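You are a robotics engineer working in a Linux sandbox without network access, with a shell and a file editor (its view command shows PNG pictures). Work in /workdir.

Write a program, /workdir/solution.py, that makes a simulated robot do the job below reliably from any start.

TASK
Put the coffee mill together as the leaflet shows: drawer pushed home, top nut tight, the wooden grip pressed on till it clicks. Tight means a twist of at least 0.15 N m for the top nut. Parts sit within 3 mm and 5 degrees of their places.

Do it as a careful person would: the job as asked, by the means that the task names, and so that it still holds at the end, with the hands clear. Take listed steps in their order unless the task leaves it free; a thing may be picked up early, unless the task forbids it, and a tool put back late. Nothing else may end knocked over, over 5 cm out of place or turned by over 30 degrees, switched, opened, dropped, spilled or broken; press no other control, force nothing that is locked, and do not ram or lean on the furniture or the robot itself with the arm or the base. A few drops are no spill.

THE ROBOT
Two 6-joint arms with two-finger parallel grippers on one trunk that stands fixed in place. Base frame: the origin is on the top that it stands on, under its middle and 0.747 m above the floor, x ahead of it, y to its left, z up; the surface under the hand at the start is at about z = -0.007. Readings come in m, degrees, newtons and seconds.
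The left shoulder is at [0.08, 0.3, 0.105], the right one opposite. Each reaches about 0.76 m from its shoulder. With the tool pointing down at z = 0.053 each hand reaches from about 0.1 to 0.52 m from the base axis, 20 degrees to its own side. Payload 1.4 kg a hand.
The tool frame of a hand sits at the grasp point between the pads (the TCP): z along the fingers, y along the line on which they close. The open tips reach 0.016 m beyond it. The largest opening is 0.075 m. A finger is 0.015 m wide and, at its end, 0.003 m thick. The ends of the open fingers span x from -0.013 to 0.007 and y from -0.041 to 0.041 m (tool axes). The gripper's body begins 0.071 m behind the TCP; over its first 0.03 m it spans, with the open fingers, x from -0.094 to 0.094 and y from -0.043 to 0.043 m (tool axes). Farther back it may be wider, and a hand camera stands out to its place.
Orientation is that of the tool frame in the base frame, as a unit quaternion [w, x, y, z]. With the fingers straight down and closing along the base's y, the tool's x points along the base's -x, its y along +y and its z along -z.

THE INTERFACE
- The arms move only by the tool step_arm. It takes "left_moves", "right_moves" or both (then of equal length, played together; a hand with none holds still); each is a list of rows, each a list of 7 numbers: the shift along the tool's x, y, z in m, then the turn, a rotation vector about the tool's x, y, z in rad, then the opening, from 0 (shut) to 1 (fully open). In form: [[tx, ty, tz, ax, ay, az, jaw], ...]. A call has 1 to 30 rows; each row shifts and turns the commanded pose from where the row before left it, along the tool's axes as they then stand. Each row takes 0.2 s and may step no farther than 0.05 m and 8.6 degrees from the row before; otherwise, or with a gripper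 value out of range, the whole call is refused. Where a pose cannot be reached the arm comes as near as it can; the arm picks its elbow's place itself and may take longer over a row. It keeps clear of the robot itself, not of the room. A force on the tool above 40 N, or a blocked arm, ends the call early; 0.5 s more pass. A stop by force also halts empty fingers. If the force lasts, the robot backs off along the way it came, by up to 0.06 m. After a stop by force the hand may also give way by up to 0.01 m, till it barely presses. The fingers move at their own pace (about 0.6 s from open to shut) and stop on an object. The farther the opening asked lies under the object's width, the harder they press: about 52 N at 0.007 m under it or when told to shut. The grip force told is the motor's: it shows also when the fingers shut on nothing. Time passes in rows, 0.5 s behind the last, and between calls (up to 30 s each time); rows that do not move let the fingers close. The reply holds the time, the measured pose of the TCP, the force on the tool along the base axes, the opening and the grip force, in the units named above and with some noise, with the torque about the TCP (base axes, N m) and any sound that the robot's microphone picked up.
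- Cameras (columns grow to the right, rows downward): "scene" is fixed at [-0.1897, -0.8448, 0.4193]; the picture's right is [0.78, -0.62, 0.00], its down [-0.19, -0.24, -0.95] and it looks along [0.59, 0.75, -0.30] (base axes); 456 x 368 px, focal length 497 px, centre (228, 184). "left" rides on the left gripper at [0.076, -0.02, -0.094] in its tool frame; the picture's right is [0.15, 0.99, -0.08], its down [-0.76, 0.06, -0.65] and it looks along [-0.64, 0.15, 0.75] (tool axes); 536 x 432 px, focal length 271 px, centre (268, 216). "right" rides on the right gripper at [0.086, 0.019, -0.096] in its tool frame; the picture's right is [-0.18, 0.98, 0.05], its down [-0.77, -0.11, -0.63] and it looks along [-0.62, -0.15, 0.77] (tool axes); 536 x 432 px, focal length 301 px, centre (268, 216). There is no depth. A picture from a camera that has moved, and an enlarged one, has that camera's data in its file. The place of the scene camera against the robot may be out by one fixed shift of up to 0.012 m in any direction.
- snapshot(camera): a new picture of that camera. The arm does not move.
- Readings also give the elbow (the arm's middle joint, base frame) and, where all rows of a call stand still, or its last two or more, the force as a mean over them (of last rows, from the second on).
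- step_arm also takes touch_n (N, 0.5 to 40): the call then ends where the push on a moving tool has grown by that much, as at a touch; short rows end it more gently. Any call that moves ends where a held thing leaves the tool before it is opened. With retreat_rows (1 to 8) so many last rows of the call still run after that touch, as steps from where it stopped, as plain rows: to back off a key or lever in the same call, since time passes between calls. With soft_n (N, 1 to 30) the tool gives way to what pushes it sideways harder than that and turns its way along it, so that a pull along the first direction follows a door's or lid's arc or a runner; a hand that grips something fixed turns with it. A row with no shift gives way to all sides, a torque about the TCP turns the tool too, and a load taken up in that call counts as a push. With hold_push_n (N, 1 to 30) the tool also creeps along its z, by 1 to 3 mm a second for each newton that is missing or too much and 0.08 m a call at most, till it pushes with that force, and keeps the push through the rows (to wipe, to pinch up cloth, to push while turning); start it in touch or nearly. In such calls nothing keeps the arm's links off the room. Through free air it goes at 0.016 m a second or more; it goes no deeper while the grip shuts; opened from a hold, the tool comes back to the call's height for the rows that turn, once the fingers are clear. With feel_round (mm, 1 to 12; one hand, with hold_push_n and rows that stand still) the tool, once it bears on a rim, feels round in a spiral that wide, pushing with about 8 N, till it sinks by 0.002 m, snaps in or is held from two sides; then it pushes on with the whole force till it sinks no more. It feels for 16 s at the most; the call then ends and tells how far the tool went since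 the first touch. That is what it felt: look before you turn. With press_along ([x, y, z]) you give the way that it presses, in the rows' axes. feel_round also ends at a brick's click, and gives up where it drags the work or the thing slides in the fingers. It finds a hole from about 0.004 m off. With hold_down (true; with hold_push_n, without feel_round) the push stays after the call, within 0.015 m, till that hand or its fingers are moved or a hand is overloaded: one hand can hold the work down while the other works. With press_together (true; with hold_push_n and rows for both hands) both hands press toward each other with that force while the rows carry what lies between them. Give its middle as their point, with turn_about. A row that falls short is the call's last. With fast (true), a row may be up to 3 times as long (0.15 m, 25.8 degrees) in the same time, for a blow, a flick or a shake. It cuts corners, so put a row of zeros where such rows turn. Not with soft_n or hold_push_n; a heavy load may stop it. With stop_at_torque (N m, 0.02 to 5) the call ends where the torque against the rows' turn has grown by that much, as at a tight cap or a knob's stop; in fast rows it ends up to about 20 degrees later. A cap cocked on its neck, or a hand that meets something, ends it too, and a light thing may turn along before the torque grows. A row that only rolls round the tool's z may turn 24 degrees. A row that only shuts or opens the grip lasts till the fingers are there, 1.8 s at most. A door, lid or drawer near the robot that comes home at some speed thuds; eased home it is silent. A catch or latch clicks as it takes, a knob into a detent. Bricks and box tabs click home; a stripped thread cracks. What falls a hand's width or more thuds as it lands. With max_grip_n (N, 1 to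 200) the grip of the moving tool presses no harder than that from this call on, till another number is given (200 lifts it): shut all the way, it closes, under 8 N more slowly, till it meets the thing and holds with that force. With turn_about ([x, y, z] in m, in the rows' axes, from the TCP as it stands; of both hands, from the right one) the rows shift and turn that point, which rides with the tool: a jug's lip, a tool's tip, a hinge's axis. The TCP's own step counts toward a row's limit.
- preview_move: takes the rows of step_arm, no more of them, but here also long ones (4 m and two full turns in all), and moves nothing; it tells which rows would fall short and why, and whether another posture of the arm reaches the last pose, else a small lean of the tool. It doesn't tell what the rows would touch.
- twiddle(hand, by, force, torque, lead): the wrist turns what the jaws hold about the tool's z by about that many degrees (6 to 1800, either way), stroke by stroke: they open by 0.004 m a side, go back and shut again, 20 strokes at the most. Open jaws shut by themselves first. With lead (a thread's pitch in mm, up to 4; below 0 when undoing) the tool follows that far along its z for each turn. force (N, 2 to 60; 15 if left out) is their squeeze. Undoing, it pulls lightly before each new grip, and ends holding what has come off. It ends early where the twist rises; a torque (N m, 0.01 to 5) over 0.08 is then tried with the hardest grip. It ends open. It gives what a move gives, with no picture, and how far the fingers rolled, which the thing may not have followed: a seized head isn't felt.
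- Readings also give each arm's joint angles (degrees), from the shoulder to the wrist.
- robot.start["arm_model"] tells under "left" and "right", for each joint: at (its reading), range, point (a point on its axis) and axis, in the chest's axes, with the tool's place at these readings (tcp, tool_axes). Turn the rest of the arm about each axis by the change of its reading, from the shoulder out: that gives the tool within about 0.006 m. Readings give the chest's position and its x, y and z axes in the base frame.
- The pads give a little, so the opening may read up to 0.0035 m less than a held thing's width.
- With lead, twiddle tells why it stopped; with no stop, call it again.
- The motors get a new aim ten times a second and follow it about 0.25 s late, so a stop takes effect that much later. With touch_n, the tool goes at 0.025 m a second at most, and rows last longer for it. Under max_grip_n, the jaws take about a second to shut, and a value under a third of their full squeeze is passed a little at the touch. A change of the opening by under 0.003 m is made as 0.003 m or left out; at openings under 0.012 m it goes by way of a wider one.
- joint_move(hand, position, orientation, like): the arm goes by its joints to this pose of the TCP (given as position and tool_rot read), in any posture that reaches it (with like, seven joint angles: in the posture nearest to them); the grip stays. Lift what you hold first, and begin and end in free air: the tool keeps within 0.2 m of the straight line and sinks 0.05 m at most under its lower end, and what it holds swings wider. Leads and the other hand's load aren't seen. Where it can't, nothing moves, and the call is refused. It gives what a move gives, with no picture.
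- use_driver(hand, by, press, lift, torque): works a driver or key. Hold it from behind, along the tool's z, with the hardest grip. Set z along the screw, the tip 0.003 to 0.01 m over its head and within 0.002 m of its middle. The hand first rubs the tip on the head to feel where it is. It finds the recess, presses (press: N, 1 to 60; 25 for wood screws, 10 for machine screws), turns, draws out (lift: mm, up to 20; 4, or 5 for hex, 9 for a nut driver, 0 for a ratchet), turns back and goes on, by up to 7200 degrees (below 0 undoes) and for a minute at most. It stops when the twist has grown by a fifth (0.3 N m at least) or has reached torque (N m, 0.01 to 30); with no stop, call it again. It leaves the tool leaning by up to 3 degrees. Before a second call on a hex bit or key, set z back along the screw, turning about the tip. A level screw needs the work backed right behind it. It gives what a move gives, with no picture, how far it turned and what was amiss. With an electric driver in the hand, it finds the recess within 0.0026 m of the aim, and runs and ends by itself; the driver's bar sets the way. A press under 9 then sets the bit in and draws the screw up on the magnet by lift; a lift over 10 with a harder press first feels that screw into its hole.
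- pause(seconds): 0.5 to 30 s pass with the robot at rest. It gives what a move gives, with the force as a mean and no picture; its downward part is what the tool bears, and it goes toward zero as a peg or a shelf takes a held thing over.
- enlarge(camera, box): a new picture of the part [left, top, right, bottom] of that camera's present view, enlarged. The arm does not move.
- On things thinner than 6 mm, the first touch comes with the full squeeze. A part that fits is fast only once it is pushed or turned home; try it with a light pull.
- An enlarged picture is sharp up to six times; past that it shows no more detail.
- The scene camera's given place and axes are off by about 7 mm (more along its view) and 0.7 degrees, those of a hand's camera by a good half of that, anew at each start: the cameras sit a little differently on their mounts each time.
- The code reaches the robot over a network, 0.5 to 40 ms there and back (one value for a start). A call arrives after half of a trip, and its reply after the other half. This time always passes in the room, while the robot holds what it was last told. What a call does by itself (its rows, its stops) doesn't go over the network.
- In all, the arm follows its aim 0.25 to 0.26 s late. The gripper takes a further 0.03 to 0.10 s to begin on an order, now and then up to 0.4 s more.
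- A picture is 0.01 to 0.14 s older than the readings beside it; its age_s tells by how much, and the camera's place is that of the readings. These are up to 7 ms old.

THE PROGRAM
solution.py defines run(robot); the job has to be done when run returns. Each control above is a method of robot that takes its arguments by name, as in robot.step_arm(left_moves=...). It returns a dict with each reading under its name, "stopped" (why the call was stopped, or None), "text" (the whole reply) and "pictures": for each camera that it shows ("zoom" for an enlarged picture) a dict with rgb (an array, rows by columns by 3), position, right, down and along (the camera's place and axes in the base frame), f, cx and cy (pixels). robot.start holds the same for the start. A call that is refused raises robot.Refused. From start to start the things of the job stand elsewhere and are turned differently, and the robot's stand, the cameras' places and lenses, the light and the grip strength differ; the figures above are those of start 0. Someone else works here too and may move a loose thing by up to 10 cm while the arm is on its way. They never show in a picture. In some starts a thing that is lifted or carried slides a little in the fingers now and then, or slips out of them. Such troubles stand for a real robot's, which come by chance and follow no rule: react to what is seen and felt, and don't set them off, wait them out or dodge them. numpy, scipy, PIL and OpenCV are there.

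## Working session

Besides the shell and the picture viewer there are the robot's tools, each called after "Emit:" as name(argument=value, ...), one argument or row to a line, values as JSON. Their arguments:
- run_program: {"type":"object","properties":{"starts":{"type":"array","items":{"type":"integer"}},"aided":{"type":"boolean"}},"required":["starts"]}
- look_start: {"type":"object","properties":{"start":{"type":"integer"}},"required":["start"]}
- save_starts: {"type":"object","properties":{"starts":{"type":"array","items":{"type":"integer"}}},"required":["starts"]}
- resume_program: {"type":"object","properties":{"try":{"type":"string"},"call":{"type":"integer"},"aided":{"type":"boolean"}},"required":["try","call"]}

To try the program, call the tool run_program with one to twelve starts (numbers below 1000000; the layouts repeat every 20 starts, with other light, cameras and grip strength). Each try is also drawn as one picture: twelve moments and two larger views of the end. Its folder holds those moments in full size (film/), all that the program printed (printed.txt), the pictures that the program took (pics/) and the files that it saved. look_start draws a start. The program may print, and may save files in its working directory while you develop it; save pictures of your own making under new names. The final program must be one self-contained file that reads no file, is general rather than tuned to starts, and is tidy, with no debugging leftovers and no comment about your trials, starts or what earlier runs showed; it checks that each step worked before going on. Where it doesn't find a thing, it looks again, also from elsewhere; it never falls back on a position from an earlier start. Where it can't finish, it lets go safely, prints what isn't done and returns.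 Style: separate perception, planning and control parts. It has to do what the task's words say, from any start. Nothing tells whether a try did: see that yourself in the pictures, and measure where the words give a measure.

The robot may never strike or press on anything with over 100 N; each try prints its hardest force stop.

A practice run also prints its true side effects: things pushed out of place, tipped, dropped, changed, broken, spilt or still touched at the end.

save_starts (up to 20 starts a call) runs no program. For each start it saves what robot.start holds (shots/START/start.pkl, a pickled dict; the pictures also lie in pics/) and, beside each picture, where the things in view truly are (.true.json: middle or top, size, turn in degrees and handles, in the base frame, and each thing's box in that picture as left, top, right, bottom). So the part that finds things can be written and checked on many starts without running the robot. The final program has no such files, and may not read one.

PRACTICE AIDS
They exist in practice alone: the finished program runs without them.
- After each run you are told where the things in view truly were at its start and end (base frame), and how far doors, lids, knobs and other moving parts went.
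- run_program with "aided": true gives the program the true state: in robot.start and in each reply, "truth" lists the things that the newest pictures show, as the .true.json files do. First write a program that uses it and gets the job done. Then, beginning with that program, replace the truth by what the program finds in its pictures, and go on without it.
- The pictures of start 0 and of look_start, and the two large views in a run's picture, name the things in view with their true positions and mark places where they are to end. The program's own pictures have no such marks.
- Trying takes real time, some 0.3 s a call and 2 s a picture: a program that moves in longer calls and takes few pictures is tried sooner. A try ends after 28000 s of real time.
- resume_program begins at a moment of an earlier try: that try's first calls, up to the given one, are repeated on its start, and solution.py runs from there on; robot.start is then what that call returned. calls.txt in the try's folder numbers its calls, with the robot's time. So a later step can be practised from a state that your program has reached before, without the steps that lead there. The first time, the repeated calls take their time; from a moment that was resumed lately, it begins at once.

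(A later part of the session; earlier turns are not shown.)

View /workdir/tmp/m.png

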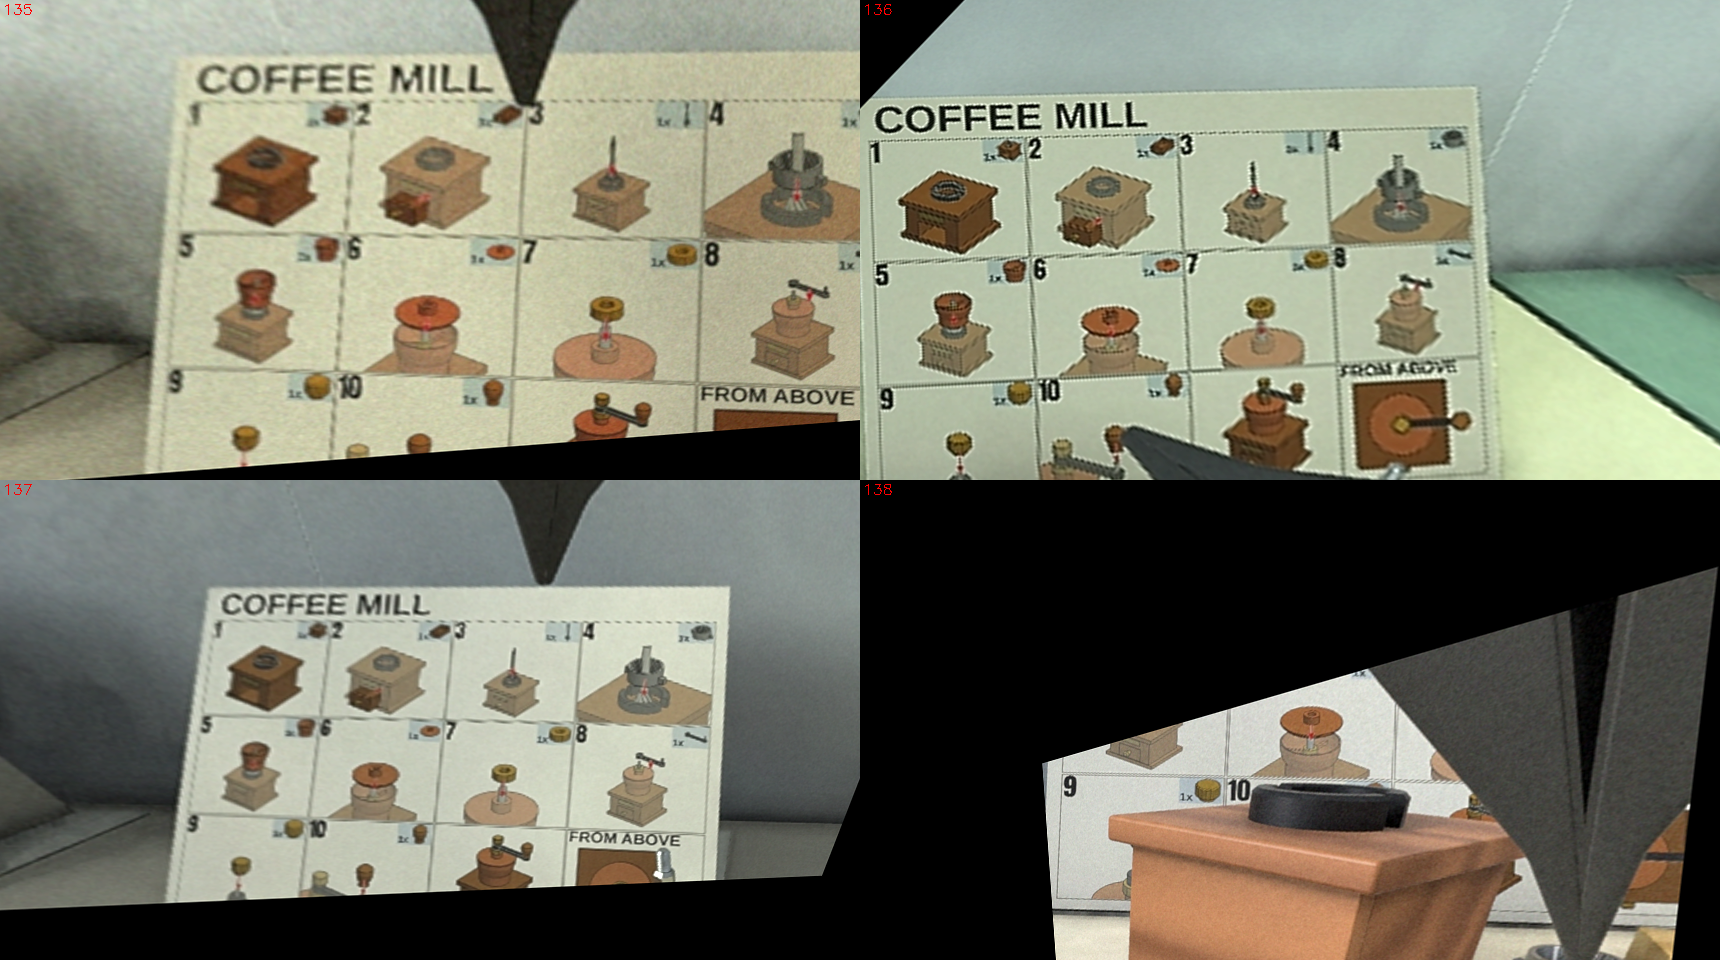

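View /workdir/runs/059_start135/film.png

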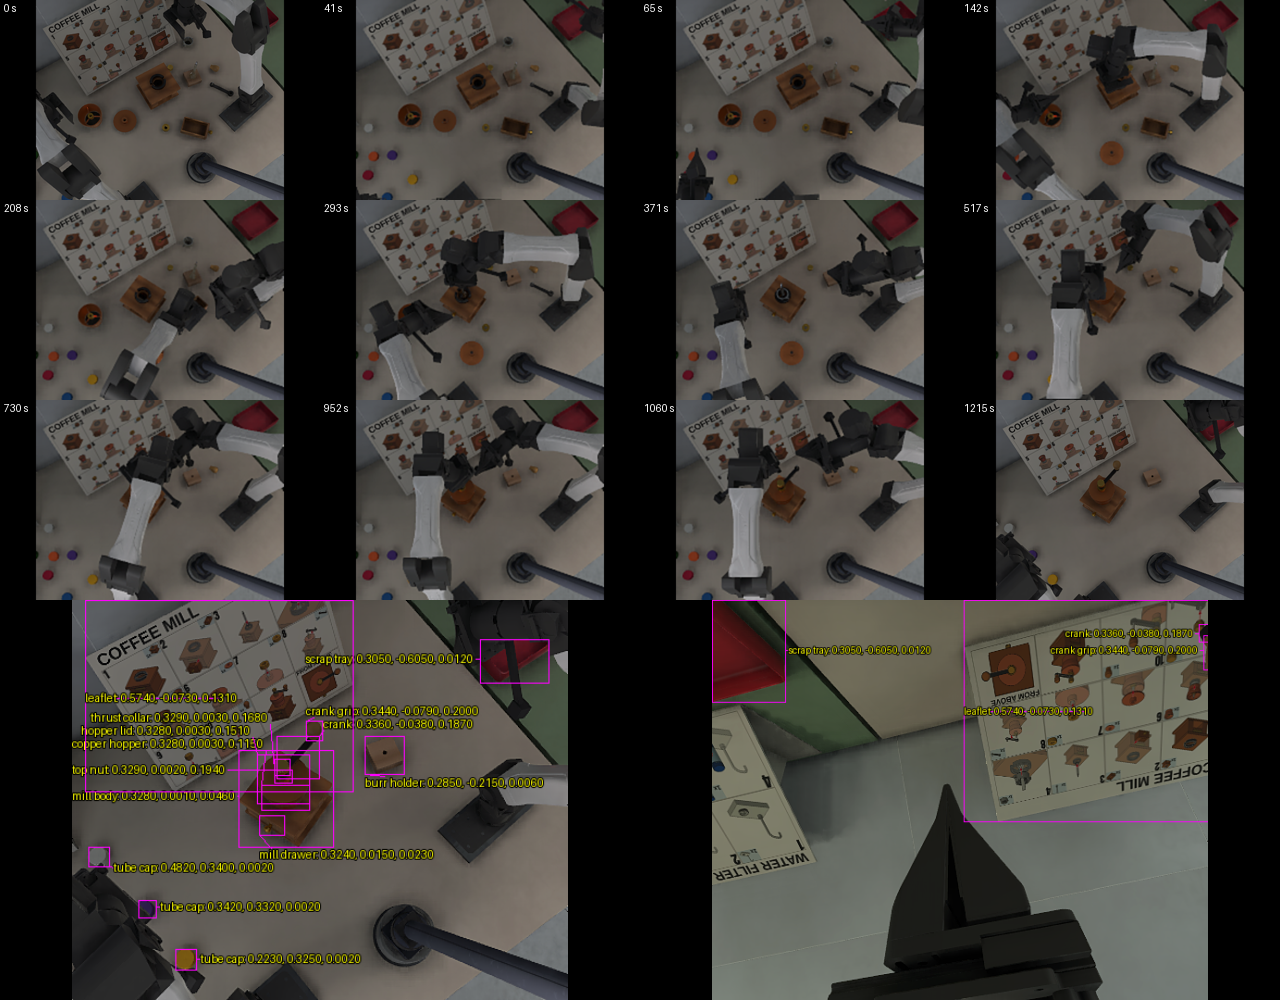

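```bash
cd /workdir && cat src/48_grasps.py
```

```text
# ---------------------------------------------------------------------------
# Planning: grasps and places
# ---------------------------------------------------------------------------

PAD = np.array([0, 0, 9 * MM])  # the middle of the fingertips' pads, in the tool frame
PITCHES, BOTH_WAYS = np.arange(-30, 36, 5) * DEG, np.array([0, np.pi])
SEATED = {  # how high (mm) each part rests once it is put on; the nut and the grip have farther to go from there
    "shaft": 59, "ring": 89.8, "hopper": 89.6, "lid": 145, "collar": 167, "crank": 178, "nut": 195.4, "grip": 186.7}
WEIGHTS = {"mill": 6.0, "drawer": 0.5, "shaft": 1.0, "ring": 1.0, "hopper": 1.5, "lid": 1.0, "crank": 0.6}  # N
SEAT_TOP, SHAFT_LENGTH, CRANK_RADIUS = 103, 140, 80.2  # mm
POST_RADIUS = 66 * MM  # how near to the shaft the fingers come that keep the crank from turning
STROKE = np.linspace(52, -52, 14) * DEG  # the hand's turn on the nut
DRAWER_HOME, DRAWER_GRASP, DRAWER_LENGTH = np.array([0, -53, 12]), np.array([0, 10, 18]), 96.8  # mm
OVER_SHAFT = SEATED["shaft"] + SHAFT_LENGTH + 10
GIRTHS = {  # how far down (mm) to take a round part, and how wide it is there
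    "ring": ((0, 0, 14), 41.2), "lid": ((0, 0, 12), 22.8), "collar": ((0, 0, 2), 28), "nut": ((0, 0, 5), 23.4),
    "grip": ((0, 0, 14), 26)}
WAISTS = {  # the same for a part that has tipped over
    "grip": ((0, 0, 22), 26), "shaft": ((0, 0, 80), 9.6), "nut": ((0, 0, 11), 23.4), "collar": ((0, 0, 7), 28),
    "ring": ((0, 0, 20), 41.2)}

# The narrow places on a part's way down: a height on the part, and the point (mm) of another part that it has to pass.
SHAFT_TIP = "shaft", (0, 0, SHAFT_LENGTH)
GATES = {
    "shaft": (0, "mill", (0, 0, 68)), "ring": (0, "mill", (0, 0, SEAT_TOP)), "hopper": (39, *SHAFT_TIP),
    "lid": (3, *SHAFT_TIP), "collar": (0, *SHAFT_TIP), "crank": (0, *SHAFT_TIP), "nut": (0, *SHAFT_TIP),
    "grip": (0, "crank", (CRANK_RADIUS, 0, 27.5))}


def pinch(point, yaw, pitch):
    """Tool poses whose pads are over a point and whose tips reach down to it.

    The camera side faces `yaw`, and a positive pitch lowers it.
    """
    below_pad = np.maximum(6.5 * np.sin(pitch), -10 * np.sin(pitch)) * MM + 7 * MM * np.cos(pitch)
    return lifted(shift(point) @ turn(2, yaw) @ turn(1, pitch) @ turn(0, np.pi), below_pad) @ shift(-PAD)


@dataclass
class Grasps:
    """Ways to take a part: tool poses in the part's frame, and what each one costs."""
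    tools: np.ndarray
    costs: np.ndarray
    width: float


def pinches(body, point, width, yaws=ALL_ROUND, pitches=PITCHES, best=10 * DEG):
    yaw, pitch = (a.ravel() for a in np.meshgrid(yaws, pitches))
    return Grasps(pinch(np.array(point) * MM * body.scale, yaw, pitch), np.abs(pitch - best) / (30 * DEG),
                  width * MM * body.scale)


def pinches_from_above(body, point, width, yaws, best):
    """Grasps with the pads on a point of a body, whichever way up it lies; the yaws are those against the table."""
    level = pinches(body, (0, 0, 0), width, yaws, best=best)
    level.tools[:, :3, 3] += np.maximum(body.point(point) - apply(level.tools, PAD), [-np.inf, -np.inf, 0.5 * MM])
    return replace(level, tools=inverse(body.pose) @ level.tools)


def grasps_for(name, body):
    if name in WAISTS and lean(body.pose) > 40 * DEG:
        yaws = heading(body.pose[:3, 2]) + BOTH_WAYS if lying(body) else ALL_ROUND
        return pinches_from_above(body, *WAISTS[name], yaws, -25 * DEG)
    if name == "mill":
        return pinches(body, (0, 0, 92), 58.6, ALL_ROUND[np.abs(np.cos(ALL_ROUND)) > 0.4], best=0)
    if name == "drawer":
        return pinches(body, DRAWER_GRASP, 56.8, [-np.pi / 2], np.arange(20, 46, 5) * DEG, best=35 * DEG)
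    if name == "shaft":
        return pinches(body, (0, 0, 92), 9.6, pitches=np.arange(-30, 61, 10) * DEG, best=30 * DEG)
    if name == "hopper":
        rim = pinches(body, (0, 41.7, 48), 2, BOTH_WAYS, np.arange(30, 61, 5) * DEG, best=35 * DEG)
        return Grasps((turn(2, ALL_ROUND)[:, None] @ rim.tools).reshape(-1, 4, 4), np.tile(rim.costs, len(ALL_ROUND)),
                      rim.width)
    if name == "crank":
        return pinches(body, (0, 0, 2), 18.8, np.array([-30, 30, 150, 210]) * DEG, best=20 * DEG)
    return pinches(body, *GIRTHS[name], best=20 * DEG)


def spare_grasps(name, body):
    """More ways to take a part, which will do for moving it on the table."""
    pitches, along = np.arange(-50, 51, 5) * DEG, heading(body.pose[:3, 2])
    if name == "drawer":
        return [pinches(body, (0, y, 14), 56.8, BOTH_WAYS + np.pi / 2, pitches) for y in (12, 45, 80)] + [
            pinches(body, (0, 94.4, 14), 4.7, BOTH_WAYS)]
    if name == "crank":
        return [pinches(body, (45, 0, 1.5), 11, BOTH_WAYS, pitches),
                pinches(body, (CRANK_RADIUS, 0, 11), 5.8, ALL_ROUND[np.abs(np.sin(ALL_ROUND)) > 0.6], pitches)]
    if name == "hopper" and lying(body):
        return [pinches_from_above(body, (0, 0, 10), 67.4, along + BOTH_WAYS, 0)]
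    if name == "shaft" and lying(body):
        return [pinches_from_above(body, (0, 0, z), 9.6, along + BOTH_WAYS, 0) for z in (60, 105)]
    if name == "grip" and lying(body):
        return [pinches_from_above(body, *WAISTS[name], along + np.array([-25, 25, 155, 205]) * DEG, 0)]
    if name in ROLLING and lying(body):
        height = body.shape.high[2] / MM
        return [pinches_from_above(body, (0, 0, height / 2), height, along + np.pi / 2 + BOTH_WAYS, 0)]
    return [pinches(body, *GIRTHS[name], np.arange(0, 360, 7.5) * DEG, pitches)] if name in GIRTHS else []


def opening_for(width):
    return min(width + 18 * MM, FULL_GAP)


def hover_height(body, tool):
    """How far above a grasp the fingers are well clear of the part, and a part on the mill has come off."""
    off = ((SEAT_TOP + 14 if body.shape is SHAPES["shaft"] else OVER_SHAFT) * MM - body.pose[2, 3]) * (body.pose[2, 3] > 0.05)
    return np.maximum(body.skin()[:, 2].max() + 24 * MM - apply(tool, PAD)[..., 2], max(off, 30 * MM))


def stacked(mill, heights, yaws=ALL_ROUND):
    """Poses on the mill's axis: for each yaw, one at each of the heights (mm)."""
    return mill.pose @ turn(2, yaws)[:, None] @ lifted(np.eye(4), np.array(heights) * MM * mill.scale)


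def drawer_pose(mill, out, up=0.0):
    """The drawer's pose when it is pulled out and raised by so much (mm)."""
    out, up = np.broadcast_arrays(out, up)
    return mill.pose @ shift((DRAWER_HOME + np.stack([0 * out, -out, up], -1)) * MM * mill.scale)


def drawer_out(mill, pose):
    """How far (mm) a drawer at this pose is pulled out."""
    return DRAWER_HOME[1] - (inverse(mill.pose) @ pose)[1, 3] / (MM * mill.scale)


def place_for(name, parts, yaw):
    """The pose in which a part rests on the mill, turned by a yaw against it."""
    if name == "drawer":
        return drawer_pose(parts["mill"], np.clip(drawer_out(parts["mill"], parts[name].pose), 0, 85))
    pose = stacked(parts["mill"], [SEATED[name]], np.array([yaw]))[0, 0]
    if name == "grip":
        pose[:2, 3] = parts["crank"].point((CRANK_RADIUS, 0, 8))[:2]
    return pose


def seats_for(name, parts):
    """The poses, on the mill or in the holder, that a part may have dropped into from where it was last seen."""
    body, seats = parts[name], []
    if name in (*SEATED, "drawer"):
        seats.append(place_for(name, parts, yaw_on(parts["mill"], body.pose)))
    if name == "shaft":
        seats.append(lifted(parts["holder"].pose, SHAFT_IN_HOLDER))
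    return [seat for seat in seats if norm((seat - body.pose)[:2, 3]) < 0.03]


def gate_for(name, parts, yaw):
    """The pose in which a part comes to the narrow place that it has to pass."""
    mouth, target, point = GATES[name]
    pose = parts["mill"].pose @ turn(2, yaw)
    pose[:3, 3] = parts[target].point(point)
    return pose @ shift([0, 0, -mouth * MM * parts[name].scale])


def misplacement(name, parts):
    """How far a part is beside its place and above it, and how far it leans."""
    pose = inverse(place_for(name, parts, 0)) @ parts[name].pose
    return norm(pose[:2, 3]), pose[2, 3], lean(pose)


def in_place(name, parts):
    """Whether a part rests where it should. The crank droops, and the nut may rock, till the nut is down."""
    beside, above, tilt = misplacement(name, parts)
    if name == "drawer":
        return bool(beside < 5 * MM and above < 4 * MM and tilt < 17 * DEG)
    loose = name in ("crank", "nut")
    return bool(beside < 4 * MM and -(10 if name == "nut" else 3) * MM < above < (2.3 + loose) * MM and tilt < (5 + 4 * loose) * DEG)


def lane_tools(mill, up):
    """The hand behind the drawer, when that is right out and when it is home."""
    return drawer_pose(mill, [112, 0], up) @ pinch(DRAWER_GRASP * MM, -np.pi / 2, 35 * DEG)


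def ways_for(name, parts):
    """The ways by which a part can come to its place on the mill."""
    mill = parts["mill"]
    if name == "drawer":
        return drawer_pose(mill, [[112, 112, 28]], [45, 1.5, 1.5])
    if name == "shaft":
        return stacked(mill, [SEAT_TOP + 14, SEATED[name]], np.arange(6) * 60 * DEG)
    if name == "ring":
        ways = np.repeat(stacked(mill, [OVER_SHAFT + 8, 170, 140, 110, SEATED[name]], np.array([0, np.pi])), 2, 0)
        for way, base in zip(ways, itertools.cycle(ARM_BASES.values())):
            tilt = from_twist(np.r_[0, 0, 0, 25 * DEG * unit(np.cross(mill.pose[:3, 3] - base[:3, 3], UP))])
            for pose in way[:2]:
                middle = apply(pose, [0, 0, 7 * MM])
                pose[:] = about(middle, tilt) @ pose
        return ways
    if name == "crank":
        yaws = wrap(yaw_on(mill, parts["shaft"].pose) + np.arange(6) * 60 * DEG)
        return stacked(mill, [OVER_SHAFT, SEATED[name]], yaws)
    if name == "grip":
        yaw = yaw_on(mill, parts["crank"].pose)
        pin = mill.at(mill.pose @ turn(2, yaw) @ shift([CRANK_RADIUS * MM * mill.scale, 0, 0]))
        return stacked(pin, [SEATED["crank"] + 37, SEATED[name]])
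    return stacked(mill, [OVER_SHAFT, SEATED[name]])


def pushers():
    """Tool poses, in the drawer's frame, in which nearly shut fingertips touch its knob."""
    yaw, pitch = (a.ravel() for a in np.meshgrid(np.array([-20, 0, 20]) * DEG, np.array([35, 45, 55]) * DEG))
    tools = (shift(np.array([0, -17.4, 10]) * MM) @ turn(2, yaw - np.pi / 2) @ turn(1, pitch) @ turn(0, np.pi)
             @ shift([3 * MM, 0, -TIP]))
    return Grasps(tools, (np.abs(yaw) + np.abs(pitch - 45 * DEG)) / (15 * DEG), 6 * MM)


def nut_tools(nut, yaws, pitch):
    return pinch(nut.point((0, 0, 5)), np.asarray(yaws), np.full(np.shape(yaws), pitch))


def post_tools(mill, azimuth):
    """Shut fingers that point at the shaft: first outside the crank's circle, then in its way."""
    points = [mill.point((0, 0, 172)) + apply(turn(2, azimuth), [radius * mill.scale, 0, 0]) for radius in (0.11, POST_RADIUS)]
    return pinch(np.array(points), azimuth - 5 * DEG, 75 * DEG)


def clamps(crank):
    """Level tool poses, in the crank's frame, in which the open fingers lie over the grip and under the crank's end."""
    yaw, roll = (a.ravel() for a in np.meshgrid(ALL_ROUND, [np.pi / 2, -np.pi / 2]))
    middle = np.array([CRANK_RADIUS, 0, 21.7]) * MM * crank.scale
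    return Grasps(shift(middle) @ turn(2, yaw) @ turn(1, np.pi / 2) @ turn(2, roll) @ shift(-PAD), 0 * yaw, FULL_GAP)


@dataclass
class Transfer:
    """Which arm takes a part, how, and through which poses the part comes to its place."""
    arm: object
    grasp: np.ndarray
    width: float
    stations: np.ndarray
    cost: float


@dataclass
class NutWork:
    """Which arm turns the nut, from where, and how the other one holds the crank back."""
    arm: object
    way: np.ndarray
    yaw: float
    pitch: float
    post: np.ndarray
    azimuth: float
    cost: float
```

```bash
cd /workdir && cat src/50_planning.py
```

```text
# ---------------------------------------------------------------------------
# Planning: clearance, routes and viewpoints
# ---------------------------------------------------------------------------

FINGER_POINTS = np.array([(x, y, z) for z in (16, 9, 2, -11, -22, -34, -46)
                          for x in np.linspace(7, np.interp(-z, (-16, 11, 34, 46), (-10, -28, -58, -94)), 2 + (16 - z) // 15)
                          for y in (0, np.interp(-z, (-16, 11, 46), (3, 6, 21)))]) * MM
HAND_BALLS = np.array([(x, y, -70, 22) for x in (-84, -58, -32, -6) for y in (-45, -15, 15, 45)]
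                      + [(-44, 0, z, 37) for z in (-110, -145, -180)] + [(-82, 0, -100, 26), (10, 0, -118, 14),
                                                                         (45, 0, -113, 16)]) * MM
TRUNK_BALLS = np.array([(-0.12 * z, 0, z, 0.058) for z in np.arange(0, 0.7, 0.05)])
FOOT_BALLS = np.array([(0, 0, 0, 0.065), *((0, y, -0.075, 0.065) for y in (-0.06, 0, 0.06))])  # from an arm's shoulder
ELBOW_UP = np.array([-180, -45, 30, -180, -180, -180]) * DEG  # beyond these angles an arm may flip into another posture
FAR = 0.06  # clearances beyond this count as this


def joint_room(q):
    """How far the joints stay from their limits; negative or NaN where they can't get there."""
    return np.minimum(q - JOINT_MIN, JOINT_MAX - q).min(-1)


def arm_balls(arm, q):
    """Balls (centre and radius) that cover an arm, but for its fingers."""
    joints = apply(arm.calibration.base, arm_points(q))
    shares = [(0, s) for s in (0.4, 0.6, 0.8)] + [(1, s) for s in np.linspace(0, 1, 6)] + [(2, 0.6)]
    links = np.stack([joints[..., k, :] * (1 - s) + joints[..., k + 1, :] * s for k, s in shares], -2)
    wrist_motor = joints[..., 3:, :] - 0.065 * (turn(2, q[..., 0]) @ turn(1, q[..., 1:4].sum(-1)))[..., None, :3, 0]
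    camera = apply(arm.calibration.mount, [0, 0, -13 * MM])
    hand = apply(arm.pose_at(q), np.vstack([HAND_BALLS[:, :3], camera]))
    return as_balls(np.concatenate([links, wrist_motor, hand], -2),
                    np.r_[np.full(len(shares), 0.05), 0.048, HAND_BALLS[:, 3], 0.023])


def as_balls(points, radii=0.0):
    return np.concatenate([points, np.broadcast_to(radii, points.shape[:-1])[..., None]], -1)


def finger_balls(arm, q, gap):
    one = FINGER_POINTS + [0, gap / 2, 0]
    return as_balls(apply(arm.pose_at(q), np.vstack([one, one * [1, -1, 1]])))


def cover(arm, q, gap):
    """Balls that cover a whole arm."""
    return np.concatenate([arm_balls(arm, q), finger_balls(arm, q, gap)[..., ::3, :] + [0, 0, 0, 3 * MM]], -2)


def apart(balls, others):
    """For each row of balls, the least distance to any of the other balls."""
    others = np.reshape(others, (-1, 4))
    gaps = (cdist(balls[..., :3].reshape(-1, 3), others[:, :3]) - others[:, 3]).min(1)
    return (gaps.reshape(balls.shape[:-1]) - balls[..., 3]).min(-1)


def nearest(bodies, balls):
    """For each row of balls, the least distance to any of the bodies."""
    points, radii = balls[..., :3], balls[..., 3]
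    out = np.full(points.shape[:-1], FAR)
    for body in bodies:
        corners = body.corners()
        beyond = np.maximum(corners.min(0) - points, points - corners.max(0)).max(-1)
        near = beyond - radii < np.minimum(out.min(-1, keepdims=True), FAR / 2)
        if near.any():
            out[near] = np.minimum(out[near], body.distance(points[near]) - radii[near])
    return out.min(-1)


def shortfall(value, least, enough):
    """A cost that is 0 where there is enough of something, 1 at the least that will do and infinite below it."""
    return np.where(value >= least, np.maximum(enough - value, 0) / (enough - least), np.inf)


def posture_cost(arm, q):
    """What it costs for joints to be near their limits, or for the arm to reach far; worst of the first axis."""
    reach = norm(tool_pose(q)[..., :2, 3], axis=-1).max(0)
    room = np.minimum(joint_room(q), joint_room(q - arm.calibration.errors[:6]) + 1 * DEG).min(0)
    return 1.8 * shortfall(room, 4 * DEG, 16 * DEG) + np.fmax(reach - 0.42, 0) / 0.08


def levelled(q, verticals):
    """The postures with the tool turned on the spot till given directions (tool axes) point up, where that is in reach."""
    tools = tool_pose(q)
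    axes = np.cross(unit(verticals), tools[:, 2, :3])
    angles = np.arctan2(norm(axes, axis=1), (unit(verticals) * tools[:, 2, :3]).sum(1))
    tools[:, :3, :3] @= Rotation.from_rotvec(unit(axes) * angles[:, None]).as_matrix()
    level = joints_for(tools)
    return np.where(np.isfinite(level).all(1, keepdims=True), level, q)


def forced_sway(starts, ends):
    """How far the joints' limits make a load tip halfway between two postures."""
    verticals = tool_pose(starts)[:, 2, :3] + tool_pose(ends)[:, 2, :3]
    return np.maximum(5 * DEG - joint_room(levelled((starts + ends) / 2, verticals)), 0)


def cheapest(options):
    return min(options, key=lambda option: option.cost, default=None)


def distance_from_site(sites, points):
    """How far some points are from the ground that the mill, its drawer and the hand behind that need."""
    local = apply(inverse(sites), points) / MM
    lane = np.where(local[..., 2] > 14, 155, 100)
    beyond = [np.abs(local[..., :2]) - 64, np.stack([np.abs(local[..., 0]) - 35, np.abs(local[..., 1] + lane) - lane], -1)]
    return norm(np.maximum(beyond, 0), axis=-1).min((0, 2)) * MM


@contextlib.contextmanager
def supposing(thing, attribute, value):
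    """Plans as if something were otherwise."""
    real = getattr(thing, attribute)
    setattr(thing, attribute, value)
    try:
        yield
    finally:
        setattr(thing, attribute, real)


class Planner:
    """Finds postures and routes that keep an arm clear of everything."""

    def __init__(self, scene, arms):
        self.scene, self.arms = scene, list(arms)
        self.random = np.random.default_rng(1)
        self.whim = 0.0  # how much chance goes into the choices, so that one that keeps failing isn't repeated
        postures = self.random.uniform(np.array([-110, -45, 30, 10, -75, -110]) * DEG,
                                       np.array([110, 60, 140, 82, 75, 110]) * DEG, (150000, 6))
        tools = tool_pose(postures)
        sound = (tools[:, 2, 2] < -0.2) & (np.abs(tools[:, 2, 3] - 0.12) < 0.18) & (norm(tools[:, :2, 3], axis=1) > 0.16)
        self.postures, self.tools = postures[sound], tools[sound]

    def other(self, arm):
        return next(other for other in self.arms if other is not arm)

    def clearance(self, arm, q, gap=None, load=None, part=None):
        """Least distance of the arm from all else, for each posture; `load` is a body posed in the tool frame.

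        With `part`, the hand is about to take or place that part: the fingers may then come close to things,
        the load may touch what it goes on, and the other arm is taken to make way.
        """
        if gap is None:
            gap = arm.opening if arm.load is None else arm.gap
        solid, tips = arm_balls(arm, q), finger_balls(arm, q, gap)
        bodies = [body for body in self.scene.parts.values() if body not in (arm.load, part)]
        slack = 0 if part is None else 3 * MM
        out = np.minimum(nearest(bodies + [part] * (load is None and slack > 0), solid), nearest(bodies, tips) + slack)
        if load is not None:
            carried = as_balls(apply(arm.pose_at(q), load.skin()))
            passed = [body for body in bodies if not slack or body not in self.scene.stack]
            out = np.minimum(out, nearest(passed, carried))
            tips = np.concatenate([tips, carried], -2)
        balls = np.concatenate([solid, tips], -2)
        room = self.scene.room.distance(balls[..., :3]) + slack * min(self.whim, 2)
        above_table = balls[..., 2] + 3 * slack * (balls[..., 3] == 0)
        other = self.other(arm)
        robot = [TRUNK_BALLS, FOOT_BALLS + [*arm.shoulder, 0], FOOT_BALLS + [*other.shoulder, 0.02]]
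        if part is None:
            robot.append(cover(other, other.q, other.gap))
        moving = np.concatenate([solid[:, 3:], tips[:, ::3]], -2)
        folded = norm(moving[:, 8:, None, :3] - solid[:, None, :3, :3], axis=-1) - moving[:, 8:, 3:] - solid[0, 0, 3]
        return np.min([out, (np.minimum(room, above_table) - balls[..., 3]).min(1), apart(moving, np.vstack(robot)),
                       folded.min((1, 2))], axis=0)

    def route(self, arm, goal, margin=18 * MM):
        """Joint waypoints to a posture, which keep a load level. Near its ends the route may be as tight as they are."""
        load = None if arm.load is None else arm.load.at(arm.hold)
        ends = np.array([arm.q, goal])
        if not joint_room(goal) > 0:
            raise Trouble(f"a pose is out of the {arm.side} arm's reach")
        tight = self.clearance(arm, ends, load=load) - 1.5 * MM
        weights = np.array([1, 1, 1, 0.6, 0.5, 0.3])
        verticals = unit(np.linspace(*tool_pose(ends)[:, 2, :3], 120))

        def free(a, b):
            q = np.linspace(a, b, 2 + int(norm((b - a) * weights) / (2 * DEG)))
            need = np.minimum(margin, (tight + 0.06 * norm((q[:, None] - ends) * weights, axis=-1)).min(1))
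            return all(np.all(self.clearance(arm, q[k::4], load=load) >= need[k::4]) for k in (0, 2, 1, 3) if k < len(q))

        def sway(q):
            return np.arccos((tool_pose(q)[..., 2, :3] @ verticals[::7].T).max(-1).clip(-1, 1)) * (load is not None)

        if sway(ends.mean(0)) < 8 * DEG and free(*ends):
            return [goal]
        raised = arm.joints_at(lifted(arm.pose_at(ends)[:, None], np.array([0.04, 0.09, 0.15]))).reshape(-1, 6)
        nodes = np.vstack([ends, raised[np.isfinite(raised).all(1)]])
        known, lowest = {}, np.maximum(np.minimum(ends.min(0), ELBOW_UP), JOINT_MIN + 5 * DEG)
        for scatter, most_sway in zip((0.15, 0.3, 0.5, 0.8), np.array([12, 17, 28, 180]) * DEG):
            fresh = (ends[0] + np.linspace(-0.1, 1.1, len(verticals))[:, None] * (ends[1] - ends[0])
                     + self.random.normal([0, -0.5, -0.3, 0, 0, 0], size=(len(verticals), 6)) * scatter)
            nodes = np.vstack([nodes, fresh if load is None or most_sway > 1 else levelled(fresh, verticals)])
            nodes[2:] = np.clip(nodes[2:], lowest, JOINT_MAX - 5 * DEG)
            sways = np.maximum(sway((nodes + nodes[:, None]) / 2), np.maximum.outer(sway(nodes), sway(nodes)))
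            costs = (cdist(nodes * weights, nodes * weights) + 0.05 + 8 * sways ** 2) * (sways < most_sway)
            shut = self.clearance(arm, nodes, load=load) < np.r_[-1, -1, np.full(len(nodes) - 2, margin)]
            costs[shut] = costs[:, shut] = 0
            for _ in range(120):
                for (i, j), is_free in known.items():
                    costs[i, j] = costs[j, i] = costs[i, j] * is_free
                before = dijkstra(costs, indices=1, return_predecessors=True)[1]
                if before[0] < 0:
                    break
                chain = [0]
                while chain[-1] != 1:
                    chain.append(before[chain[-1]])
                for pair in itertools.pairwise(chain):
                    if pair not in known:
                        known[pair] = free(*nodes[list(pair)])
                if all(known[pair] for pair in itertools.pairwise(chain)):
                    return list(nodes[chain[1:]])
        raise Trouble(f"no free way for the {arm.side} arm")

    def viewpoint(self, arm, points, distance, elevation, merit=None, blockers=(), keep_off=None, floor=0.06):
        """A free posture from which the hand's camera sees the points.

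        `merit` rates the directions from the points to the camera; the arm stays away from the balls `keep_off`
        and above the height `floor`.
        """
        cameras = arm.calibration.base @ self.tools @ arm.calibration.mount
        middle = np.mean(points, axis=0)
        local, offset = apply(inverse(cameras), middle), cameras[:, :3, 3] - middle
        across, down = (local[:, :2] / np.maximum(local[:, 2:], 1e-6)).T
        score = (-((norm(offset, axis=1) - distance) / 0.08) ** 2
                 - ((np.arcsin(unit(offset)[:, 2]) - elevation) / (18 * DEG)) ** 2
                 - 0.3 * norm(self.postures - arm.q, axis=1) + (merit(unit(offset)) if merit else 0))
        score -= 40 * (np.maximum(np.abs(across) - 0.5, 0) + np.maximum(np.abs(down + 0.25) - 0.2, 0)).clip(max=1)
        score += self.random.uniform(0, 2 * self.whim, len(score))
        best, best_score = None, -np.inf
        for batch in np.argsort(-score)[:6000].reshape(-1, 20):
            if score[batch[0]] < best_score:
                break
            balls = cover(arm, self.postures[batch], 0)
            good = (balls[..., 2] - balls[..., 3])[:, 3:].min(1) > floor
            if keep_off is not None:
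                good &= apart(balls, keep_off) > 0.04
            if good.any():
                good &= self.clearance(arm, self.postures[batch], 0) > 22 * MM
            for k in batch[good]:
                score[k] -= 12 * np.mean(np.any([body.hides(points, cameras[k, :3, 3]) for body in blockers], axis=0))
                if score[k] > best_score:
                    best, best_score = k, score[k]
        if best is None:
            raise Trouble(f"no place for the {arm.side} camera to look from")
        dbg("viewpoint", best_score, level=2)  #DBG
        return self.postures[best]

    def effort(self, arm, paths, gap, part, least=4 * MM):
        """What each of some tool paths to a part costs an arm."""
        q = arm.joints_at(paths.swapaxes(0, 1))
        costs = posture_cost(arm, q) + self.random.uniform(0, self.whim, len(paths))
        live = np.isfinite(costs)
        if live.any():
            space = np.min([self.clearance(arm, some[live], gap, part=part) for some in q], axis=0)
            costs[live] += 2.2 * shortfall(space, least, 3 * least + 3 * MM)
        return costs

    def reach(self, paths, grasps, part):
        """Of some tool paths to a part, one for each of the grasps, the best as a transfer of the bare tool, or None."""
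        totals = {arm: grasps.costs + self.effort(arm, paths, grasps.width, part) for arm in self.arms}
        return cheapest(Transfer(arm, grasps.tools[total.argmin()], grasps.width, paths[total.argmin()], total.min())
                        for arm, total in totals.items() if np.isfinite(total.min()))

    def taking(self, arm, body, grasps, least=1.5 * MM):
        tools = body.pose @ grasps.tools
        paths = np.stack([lifted(tools, hover_height(body, tools)), tools], 1)
        return self.effort(arm, paths, opening_for(grasps.width), body, least)

    def transfer(self, body, grasps, ways, way_costs=0.0):
        """The best arm, grasp and way, or None. A way lists the part's poses from free air to its place."""
        found, weight = [], WEIGHTS.get(self.scene.name_of(body), 0)
        for arm in [arm for arm in self.arms if arm.load is body] or self.arms:
            if arm.load is body:
                grasps = Grasps(inverse(arm.hold)[None], np.zeros(1), grasps.width)
            puts = arm.joints_at(ways.swapaxes(0, 1)[:, :, None] @ grasps.tools)
            costs = grasps.costs + np.reshape(way_costs, (-1, 1)) + posture_cost(arm, puts)
            if arm.load is not body:
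                live = np.isfinite(costs).any(0)
                costs[:, live] += self.taking(arm, body, replace(grasps, tools=grasps.tools[live]))
                way, grasp = np.nonzero(np.isfinite(costs))
                takes = arm.joints_at(lifted(body.pose @ grasps.tools, 30 * MM))
                if len(way):
                    costs[way, grasp] += (1 + weight) * forced_sway(takes[grasp], puts[0, way, grasp]) / (40 * DEG)
            order = np.argsort(costs, axis=None)[:min(200, np.isfinite(costs).sum())]
            for way, grasp in zip(*np.unravel_index(order, costs.shape)):
                load = body.at(inverse(grasps.tools[grasp]))
                if self.clearance(arm, puts[:, way, grasp], grasps.width + 8 * MM, load, body).min() > 3 * MM:
                    found.append(Transfer(arm, grasps.tools[grasp], grasps.width, ways[way], costs[way, grasp]))
                    break
        return cheapest(found)

    def fitting(self, name):
        """The transfer that brings a part to its place on the mill, or None."""
        body = self.scene.parts[name]
        return self.transfer(body, grasps_for(name, body), ways_for(name, self.scene.parts))

    def push(self):
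        """The fingertips' way behind the drawer's knob, from well clear of it to just beyond home."""
        options, parts = pushers(), self.scene.parts
        out, up = drawer_out(parts["mill"], parts["drawer"].pose), misplacement("drawer", parts)[1] / MM
        paths = drawer_pose(parts["mill"], [out + 24, out + 8, -6], [8, up, 0]) @ options.tools[:, None]
        return self.reach(paths, options, parts["drawer"])

    def clamp(self):
        options, parts = clamps(self.scene.parts["crank"]), self.scene.parts
        paths = parts["crank"].pose @ options.tools[:, None] @ lifted(np.eye(4), np.array([-40 * MM, 0]))
        return self.reach(paths, options, parts["grip"])

    def nut_work(self):
        """How to turn the nut and hold the crank back, so that the crank's end stays where it is easy to reach."""
        mill, crank, nut = (self.scene.parts[name] for name in ("mill", "crank", "nut"))
        found = []
        for arm, side, pitch in itertools.product(self.arms, np.array([0, -15, 15]) * DEG, np.array([30, 36]) * DEG):
            helper, yaw = self.other(arm), heading(arm.shoulder - nut.middle()) + side
            way = lifted(nut_tools(nut, yaw, pitch), np.array([28 * MM, 0]))
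            q = arm.joints_at(np.concatenate([way, nut_tools(nut, yaw + STROKE, pitch)]))
            cost = posture_cost(arm, q) + (abs(side) + 3 * pitch - 90 * DEG) / (60 * DEG)
            if not np.isfinite(cost) or self.clearance(arm, q, opening_for(24 * MM), part=nut).min() < 5 * MM:
                continue
            swept = cover(arm, q, opening_for(24 * MM))
            for azimuth in heading(helper.shoulder - nut.middle()) + np.arange(-45, 46, 10) * DEG:
                post = post_tools(mill, azimuth)
                post_q = helper.joints_at(post)
                total = cost + posture_cost(helper, post_q) + shortfall(abs(wrap(azimuth - heading(crank.pose[:3, 0]))), 17 * DEG, 25 * DEG)
                if np.isfinite(total):
                    total += (2 * shortfall(apart(cover(helper, post_q, 0), swept).min(), 8 * MM, 30 * MM)
                              + shortfall(self.clearance(helper, post_q, 0, part=crank).min(), 6 * MM, 20 * MM))
                if np.isfinite(total):
                    found.append(NutWork(arm, way, yaw, pitch, post, azimuth, total))
        return cheapest(found)

    def site(self, fixed):
        """Where the mill should stand, and the names of the parts in the way there; `fixed` ones have to stay."""
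        mill = self.scene.parts["mill"]
        grid = np.meshgrid(np.arange(0.255, 0.42, 0.015), np.arange(-0.12, 0.13, 0.015), 0, ALL_ROUND)
        sites = np.concatenate([[mill.pose], (shift(np.stack(grid[:3], -1)) @ turn(2, grid[3])).reshape(-1, 4, 4)])
        reach = np.max([norm(sites[:, :2, 3] - arm.shoulder[:2], axis=1) for arm in self.arms], axis=0)
        costs = np.maximum(reach - 0.39, 0) / 0.025 + norm(sites[:, :2, 3] - mill.pose[:2, 3], axis=1) / 0.3
        costs[1:] += 1.6 + np.abs(wrap(heading(sites[1:, :3, 0]) - heading(mill.pose[:3, 0]))) / np.pi
        costs += shortfall(self.scene.room.distance(apply(sites, mill.shape.skin)).min(1), 18 * MM, 50 * MM)
        live = np.isfinite(costs)
        with supposing(self.scene, "parts", {}):
            costs[live] += np.min([sum(self.effort(arm, lane_tools(mill.at(sites[live, None]), up), 0, mill.at(shift(-UP)), least)
                                       for up, least in ((0, 5 * MM), (45, 14 * MM))) for arm in self.arms], axis=0)
        crowding = {name: 1.2 * np.minimum(shortfall(distance_from_site(sites, body.skin()), 16 * MM, 45 * MM), 1)
                    for name, body in self.scene.parts.items() if body not in self.scene.stack}
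        costs += sum(some * (1 + 9 * (name in fixed) * some ** 4) for name, some in crowding.items())
        best = np.inf, None, []
        for k in np.argsort(costs)[:40]:
            if costs[k] < best[0] - 0.3:
                names = sorted((name for name in crowding if self.hinders(name, mill.at(sites[k]))), key="drawer".__eq__)
                total = costs[k] + sum(20 if name in fixed else 1.2 - crowding[name][k] for name in names)
                best = min(best, (total, sites[k], names), key=lambda option: option[0])
        if best[1] is None:
            raise Trouble("no place where the mill could be worked on")
        dbg("site", best[1][:3, 3] / MM, heading(best[1][:3, 0]) / DEG, "cost", best[0], costs[0], best[2])  #DBG
        return best[1:]

    def hinders(self, name, mill):
        """Whether a part would be in the way of a mill and its drawer, or too near it to be taken."""
        body, hopper = self.scene.parts[name], self.scene.parts["hopper"]
        space = distance_from_site(mill.pose[None], body.skin())[0]
        if space < 16 * MM or space > 0.1 or name == "holder":
            return space < 16 * MM
        tower = {"mill": mill}
        if name not in ("drawer", "shaft", "ring", "hopper"):
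            tower["hopper"] = hopper.at(stacked(mill, [SEATED["hopper"] + 10])[0, 0])
        with supposing(self.scene, "parts", tower):
            return min(self.taking(arm, body, grasps_for(name, body), 5 * MM).min() for arm in self.arms) > 2.2

    def mill_move(self, site):
        """The transfer that brings the mill to its site, turned as nearly right as one grasp allows."""
        mill = self.scene.parts["mill"]
        ways = lifted((site @ turn(2, ALL_ROUND))[:, None], np.array([25 * MM, 0]))
        return self.transfer(mill, grasps_for("mill", mill), ways, 2 * np.abs(wrap(ALL_ROUND)) + 2 * (ALL_ROUND > 0))

    def aside(self, name, site):
        """The transfer that sets a part down clear of the mill's site, where it is easy to take.

        What has tipped over is stood up if one grasp will do; what is upside down is first tipped onto its side.
        What hangs askew in a hand is set down as it hangs, if nothing else can be done.
        """
        body = self.scene.parts[name]
        tip = min(RESTS[name], key=lambda tip: abs(tip * DEG - lean(body.pose)))
        move = self.setting_down(name, site, np.unique([min(tip, 110), RESTS[name][0]]) * DEG)
        if move is None and any(arm.load is body for arm in self.arms):
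            move = self.setting_down(name, site, np.array([lean(body.pose)]))
        return move

    def setting_down(self, name, site, tips):
        body = self.scene.parts[name]
        axes = apply(turn(2, heading(body.pose[:3, 2])) @ turn(1, tips), UP)
        models = [body.at(aligned(body.pose, axis)) for axis in axes]
        rests = np.array([shift(-model.middle() * [1, 1, 0]) @ settled(model) for model in models])
        radius = max(norm(body.at(rest).skin()[:, :2], axis=1).max() for rest in rests)
        spots = ground_cells(np.array([[0.1, -0.6], [0.5, 0.61]]), 0.02).reshape(-1, 3)
        others = np.vstack([other.skin() for other in self.scene.parts.values() if other is not body])
        space = np.min([cdist(spots[:, :2], others[:, :2]).min(1), distance_from_site(shift(-spots) @ site, [[0, 0, 0]]),
                        self.scene.room.bare(spots)], axis=0) - radius
        reach = np.min([norm(spots[:, :2] - arm.shoulder[:2], axis=1) for arm in self.arms], axis=0)
        costs = (2 * shortfall(space, 12 * MM, 60 * MM) + ((reach - 0.3) / 0.09) ** 2
                 + norm(spots[:, :2] - body.middle()[:2], axis=1) / 0.3)
        found = []
        for _ in range(10):
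            k = costs.argmin()
            if costs[k] >= min([move.cost - 1 for move in found], default=np.inf):
                break
            poses = shift(spots[k]) @ turn(2, ALL_ROUND[::2]) @ rests[:, None]
            ways = lifted(poses.reshape(-1, 1, 4, 4), np.array([30 * MM, 0]))
            way_costs = costs[k] + np.concatenate([self.follow_up(name, some, site) for some in poses])
            found += filter(None, (self.transfer(body, grasps, ways, way_costs + 0.7 * min(rank, 1))
                                   for rank, grasps in enumerate([grasps_for(name, body), *spare_grasps(name, body)])))
            costs[norm(spots - spots[k], axis=1) < 0.07] = np.inf
        return cheapest(found)

    def follow_up(self, name, poses, site):
        """What it will cost to fit a part from each of some poses all round, if need be after turning it once more."""
        parts, arms, costs = self.scene.parts, [copy.copy(arm) for arm in self.arms], []
        for arm in arms:
            arm.load = None
        for pose in poses[:1] if name in ROUND and lean(poses[0]) < 5 * DEG else poses:
            with supposing(parts["mill"], "pose", site), supposing(parts[name], "pose", pose), supposing(self, "arms", arms):
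                costs.append(getattr(self.fitting(name), "cost", 12))
        turns = np.abs(wrap(ALL_ROUND[::2] - ALL_ROUND[::2, None]))
        return (costs + 3 * (turns > 0) + turns).min(1)
```

```bash
cd /workdir && cat src/42_tracking.py; cat dev/ld.py; ls runs/054_start13*/ck* | tail -40; cat st
```

```text
# ---------------------------------------------------------------------------
# Perception: close looks
#
# The first view is that of the working hand. Its camera stays fixed in a fit,
# so that all poses come out as that arm sees them.
# ---------------------------------------------------------------------------

SPINDLE = ("shaft", "collar", "crank", "nut", "grip")  # the parts that turn together


def lugs(x, y, z):
    return (np.abs(x) > 21) & (np.abs(y) < 4)


def lug_scan(name, within=90):
    return {"yaws": np.arange(-within, within + 1, 15) * DEG, "where": lugs} if name == "ring" else {}


def flats(x, y, z):
    return (z > 118.6) & (z < 129.8)


def crank_end(x, y, z):
    return x > 30


def all_round(body):
    """Points around the room that a body takes up as it turns about its axis."""
    return apply(body.pose @ turn(2, ALL_ROUND[::3]) @ inverse(body.pose), body.corners(1.2)).reshape(-1, 3)


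def yaw_spread(name, degrees):
    return 0 if name in ROUND else degrees


def refit_standing(scene, name, views, least=0.0):
    """Refines the pose of a part on the table, with all that goes with it; returns the fit if it is there."""
    body, group = scene.parts[name], scene.group(name)
    doubt = spread(2.5, 0.6, 0, 4 if lying(body) else yaw_spread(name, 3))
    freedoms = [Freedom(group, doubt + spread(0, 1, 3, 0) * (name in scene.fallen), body.middle())]
    bodies = [body]
    if name == "shaft" and len(group) > 1:
        bodies = group
        freedoms.append(Freedom([body], spread(0.5, 0.5, 1.2, 0)))
    freedoms += camera_freedoms(views[1:])
    return best_fit(bodies, views, freedoms, scene.parts.values(), max(least, LOOKS[name].support), **lug_scan(name))


def refit_tumbled(scene, name, views):
    """Fits a part that has been found again, whichever way up it may rest there; tells whether it is there."""
    body = scene.parts[name]
    found, cameras = copy.copy(body), [(view, view.pose) for view in views]
    guesses = [found.pose]
    for tip in RESTS[name] * (len(RESTS[name]) > 1):
        for yaw in ALL_ROUND[::3] if tip % 180 else [0]:
            model = body.at(turn(2, heading(found.pose[:3, 2]) + yaw) @ turn(1, tip * DEG))
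            guesses.append(shift((found.middle() - model.middle()) * [1, 1, 0]) @ settled(model))
    best, best_score = [(body, found.pose)], 0
    for guess in guesses:
        body.pose = guess
        fit = refit_standing(scene, name, views, LOOKS[name].proof)
        off_table = abs((body.pose - settled(body))[2, 3]) / MM
        dbg("tumbled", name, lean(body.pose) / DEG, fit and fit.support(), off_table, level=3)  #DBG
        if fit and (score := fit.support() - 0.03 * max(off_table - 1.5, 0)) > best_score:
            best, best_score = fit.poses(), score
        restore(cameras)
    restore(best)
    return best_score > 0


def is_gone(scene, name, view):
    """Whether a picture plainly shows a part's place on the table, and the part isn't there."""
    body = copy.copy(scene.parts[name])
    others = [other for other in scene.parts.values() if other is not scene.parts[name]]
    pixels, depth = view.project(body.corners())
    if not (view.contains(pixels).all() and 0 < depth.mean() < 0.55):
        return False
    if len(outline(body, view, others + view.gripper() + view.others).rows) <= 0.7 * len(outline(body, view).rows):
        return False
    fit = Fit([body], [view], [Freedom([body], spread(3, 1, 0, yaw_spread(name, 3)), body.middle())], others).run()
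    dbg("glance", name, view.side, fit.support(), level=3)  #DBG
    return fit.support() < 0.55 * LOOKS[name].support


def stack_freedoms(scene, stack, pivot):
    """How the mill may be off with all that is on it, and how its shaft may lean and turn."""
    freedoms = [Freedom(stack, spread(1.5, 1, 0, 0.7), pivot)]
    spindle = [scene.parts[name] for name in SPINDLE if scene.parts[name] in stack]
    if spindle:
        held_upright = scene.parts["hopper"] in stack
        freedoms.append(Freedom(spindle, spread(0.3, 0.2, 0.3 if held_upright else 1.5, 2.5 * held_upright)))
    return freedoms


def refit_held(scene, name, pad, views, over_mill):
    """Refines how a part sits in the hand and, over the mill, where that is; tells whether all of it shows."""
    held, under = scene.parts[name], scene.stack if over_mill else []
    freedoms = [Freedom([held], spread(1.2, 1.2, 2, yaw_spread(name, 2)), pad)]
    if over_mill:
        freedoms += stack_freedoms(scene, under, pad)
    fit = best_fit([held, *under], views, freedoms + camera_freedoms(views[1:]), scene.parts.values(),
                   LOOKS[name].support - 0.05, **lug_scan(name, 30))
    if fit is not None and over_mill and name == "grip":
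        return fit.support(scene.parts["crank"], crank_end) > 0.3
    return fit is not None and fit.support() > 0.3


def refit_mounted(scene, name, views, yaws=(), where=None, margin=-0.08):
    """Refines the pose of a part on the mill against the parts under it; returns the fit if it is there."""
    body = scene.parts[name]
    under = [other for other in scene.stack if other is not body]
    freedoms = [Freedom([body], spread(1, 1.5, 2, yaw_spread(name, 4))), *stack_freedoms(scene, [*under, body], None),
                *camera_freedoms(views[1:])]
    return best_fit([body, *under], views, freedoms, (), LOOKS[name].support + margin, yaws, where)


def refit_flats(scene, views):
    """Finds how the shaft is turned; tells whether it is there."""
    shaft = scene.parts["shaft"]
    return refit_mounted(scene, "shaft", views) and best_fit(
        [shaft], views, [Freedom([shaft], spread(0.15, 0.15, 0, 3))], scene.stack, 0.3, np.arange(0, 60, 6) * DEG, flats)


def refit_crank(scene, views):
    """Finds which way the crank on the mill points; tells whether it is there."""
    fit = refit_mounted(scene, "crank", views, ALL_ROUND, crank_end)
    return fit is not None and fit.support(scene.parts["crank"], crank_end) > 0.4


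def refit_fallen(scene, name, views):
    """Fits a part that may have dropped into its seat, or nearly; tells whether it is there."""
    if len(scene.group(name)) > 1:
        return refit_standing(scene, name, views, LOOKS[name].proof)
    if name == "crank":
        return refit_crank(scene, views)
    return refit_mounted(scene, name, views, **lug_scan(name), margin=0.05)
import harness as H,glob,lib
from lib import *
def load(run,call,kind='ck'):
    job,truth,start=H.Un(open('/workdir/runs/%s/%s_%04d.pkl'%(run.replace('_start','_').replace('_','_start'),kind,call),'rb')).load()
    job.scene.fallen=getattr(job.scene,'fallen',set()); job.planner.whim=getattr(job.planner,'whim',0)
    return job,truth
runs/054_start132/ck_0777.pkl
runs/054_start132/ck_0831.pkl
runs/054_start132/ck_0852.pkl
runs/054_start132/ck_0956.pkl
runs/054_start132/ck_0976.pkl
runs/054_start132/ck_1011.pkl
runs/054_start132/ck_1019.pkl
runs/054_start132/ck_1158.pkl
runs/054_start132/ck_1165.pkl
runs/054_start132/ck_1215.pkl
runs/054_start132/ck_1279.pkl
runs/054_start132/ck_1285.pkl
runs/054_start132/ck_1333.pkl
runs/054_start132/ck_1357.pkl
runs/054_start132/ck_1512.pkl
runs/054_start132/ck_1533.pkl
runs/054_start132/ck_1601.pkl
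runs/054_start133/ck_0072.pkl
runs/054_start133/ck_0095.pkl
runs/054_start133/ck_0215.pkl
runs/054_start133/ck_0233.pkl
runs/054_start133/ck_0250.pkl
runs/054_start133/ck_0293.pkl
runs/054_start133/ck_0305.pkl
runs/054_start133/ck_0354.pkl
runs/054_start133/ck_0356.pkl
runs/054_start133/ck_0358.pkl
runs/054_start134/ck_0072.pkl
runs/054_start134/ck_0094.pkl
runs/054_start134/ck_0194.pkl
runs/054_start134/ck_0388.pkl
runs/054_start134/ck_0406.pkl
runs/054_start134/ck_0428.pkl
runs/054_start134/ck_0522.pkl
runs/054_start134/ck_0544.pkl
runs/054_start134/ck_0574.pkl
runs/054_start134/ck_0576.pkl
runs/054_start134/ck_0670.pkl
runs/054_start134/ck_0672.pkl
runs/054_start134/ck_0674.pkl
#!/bin/bash
# st "ARGS": dev stub
cat > /workdir/solution.py <<EOF
import sys; sys.path.insert(0,'/workdir/dev')
from t import *
def run(robot): full(robot,$1)
EOF
```

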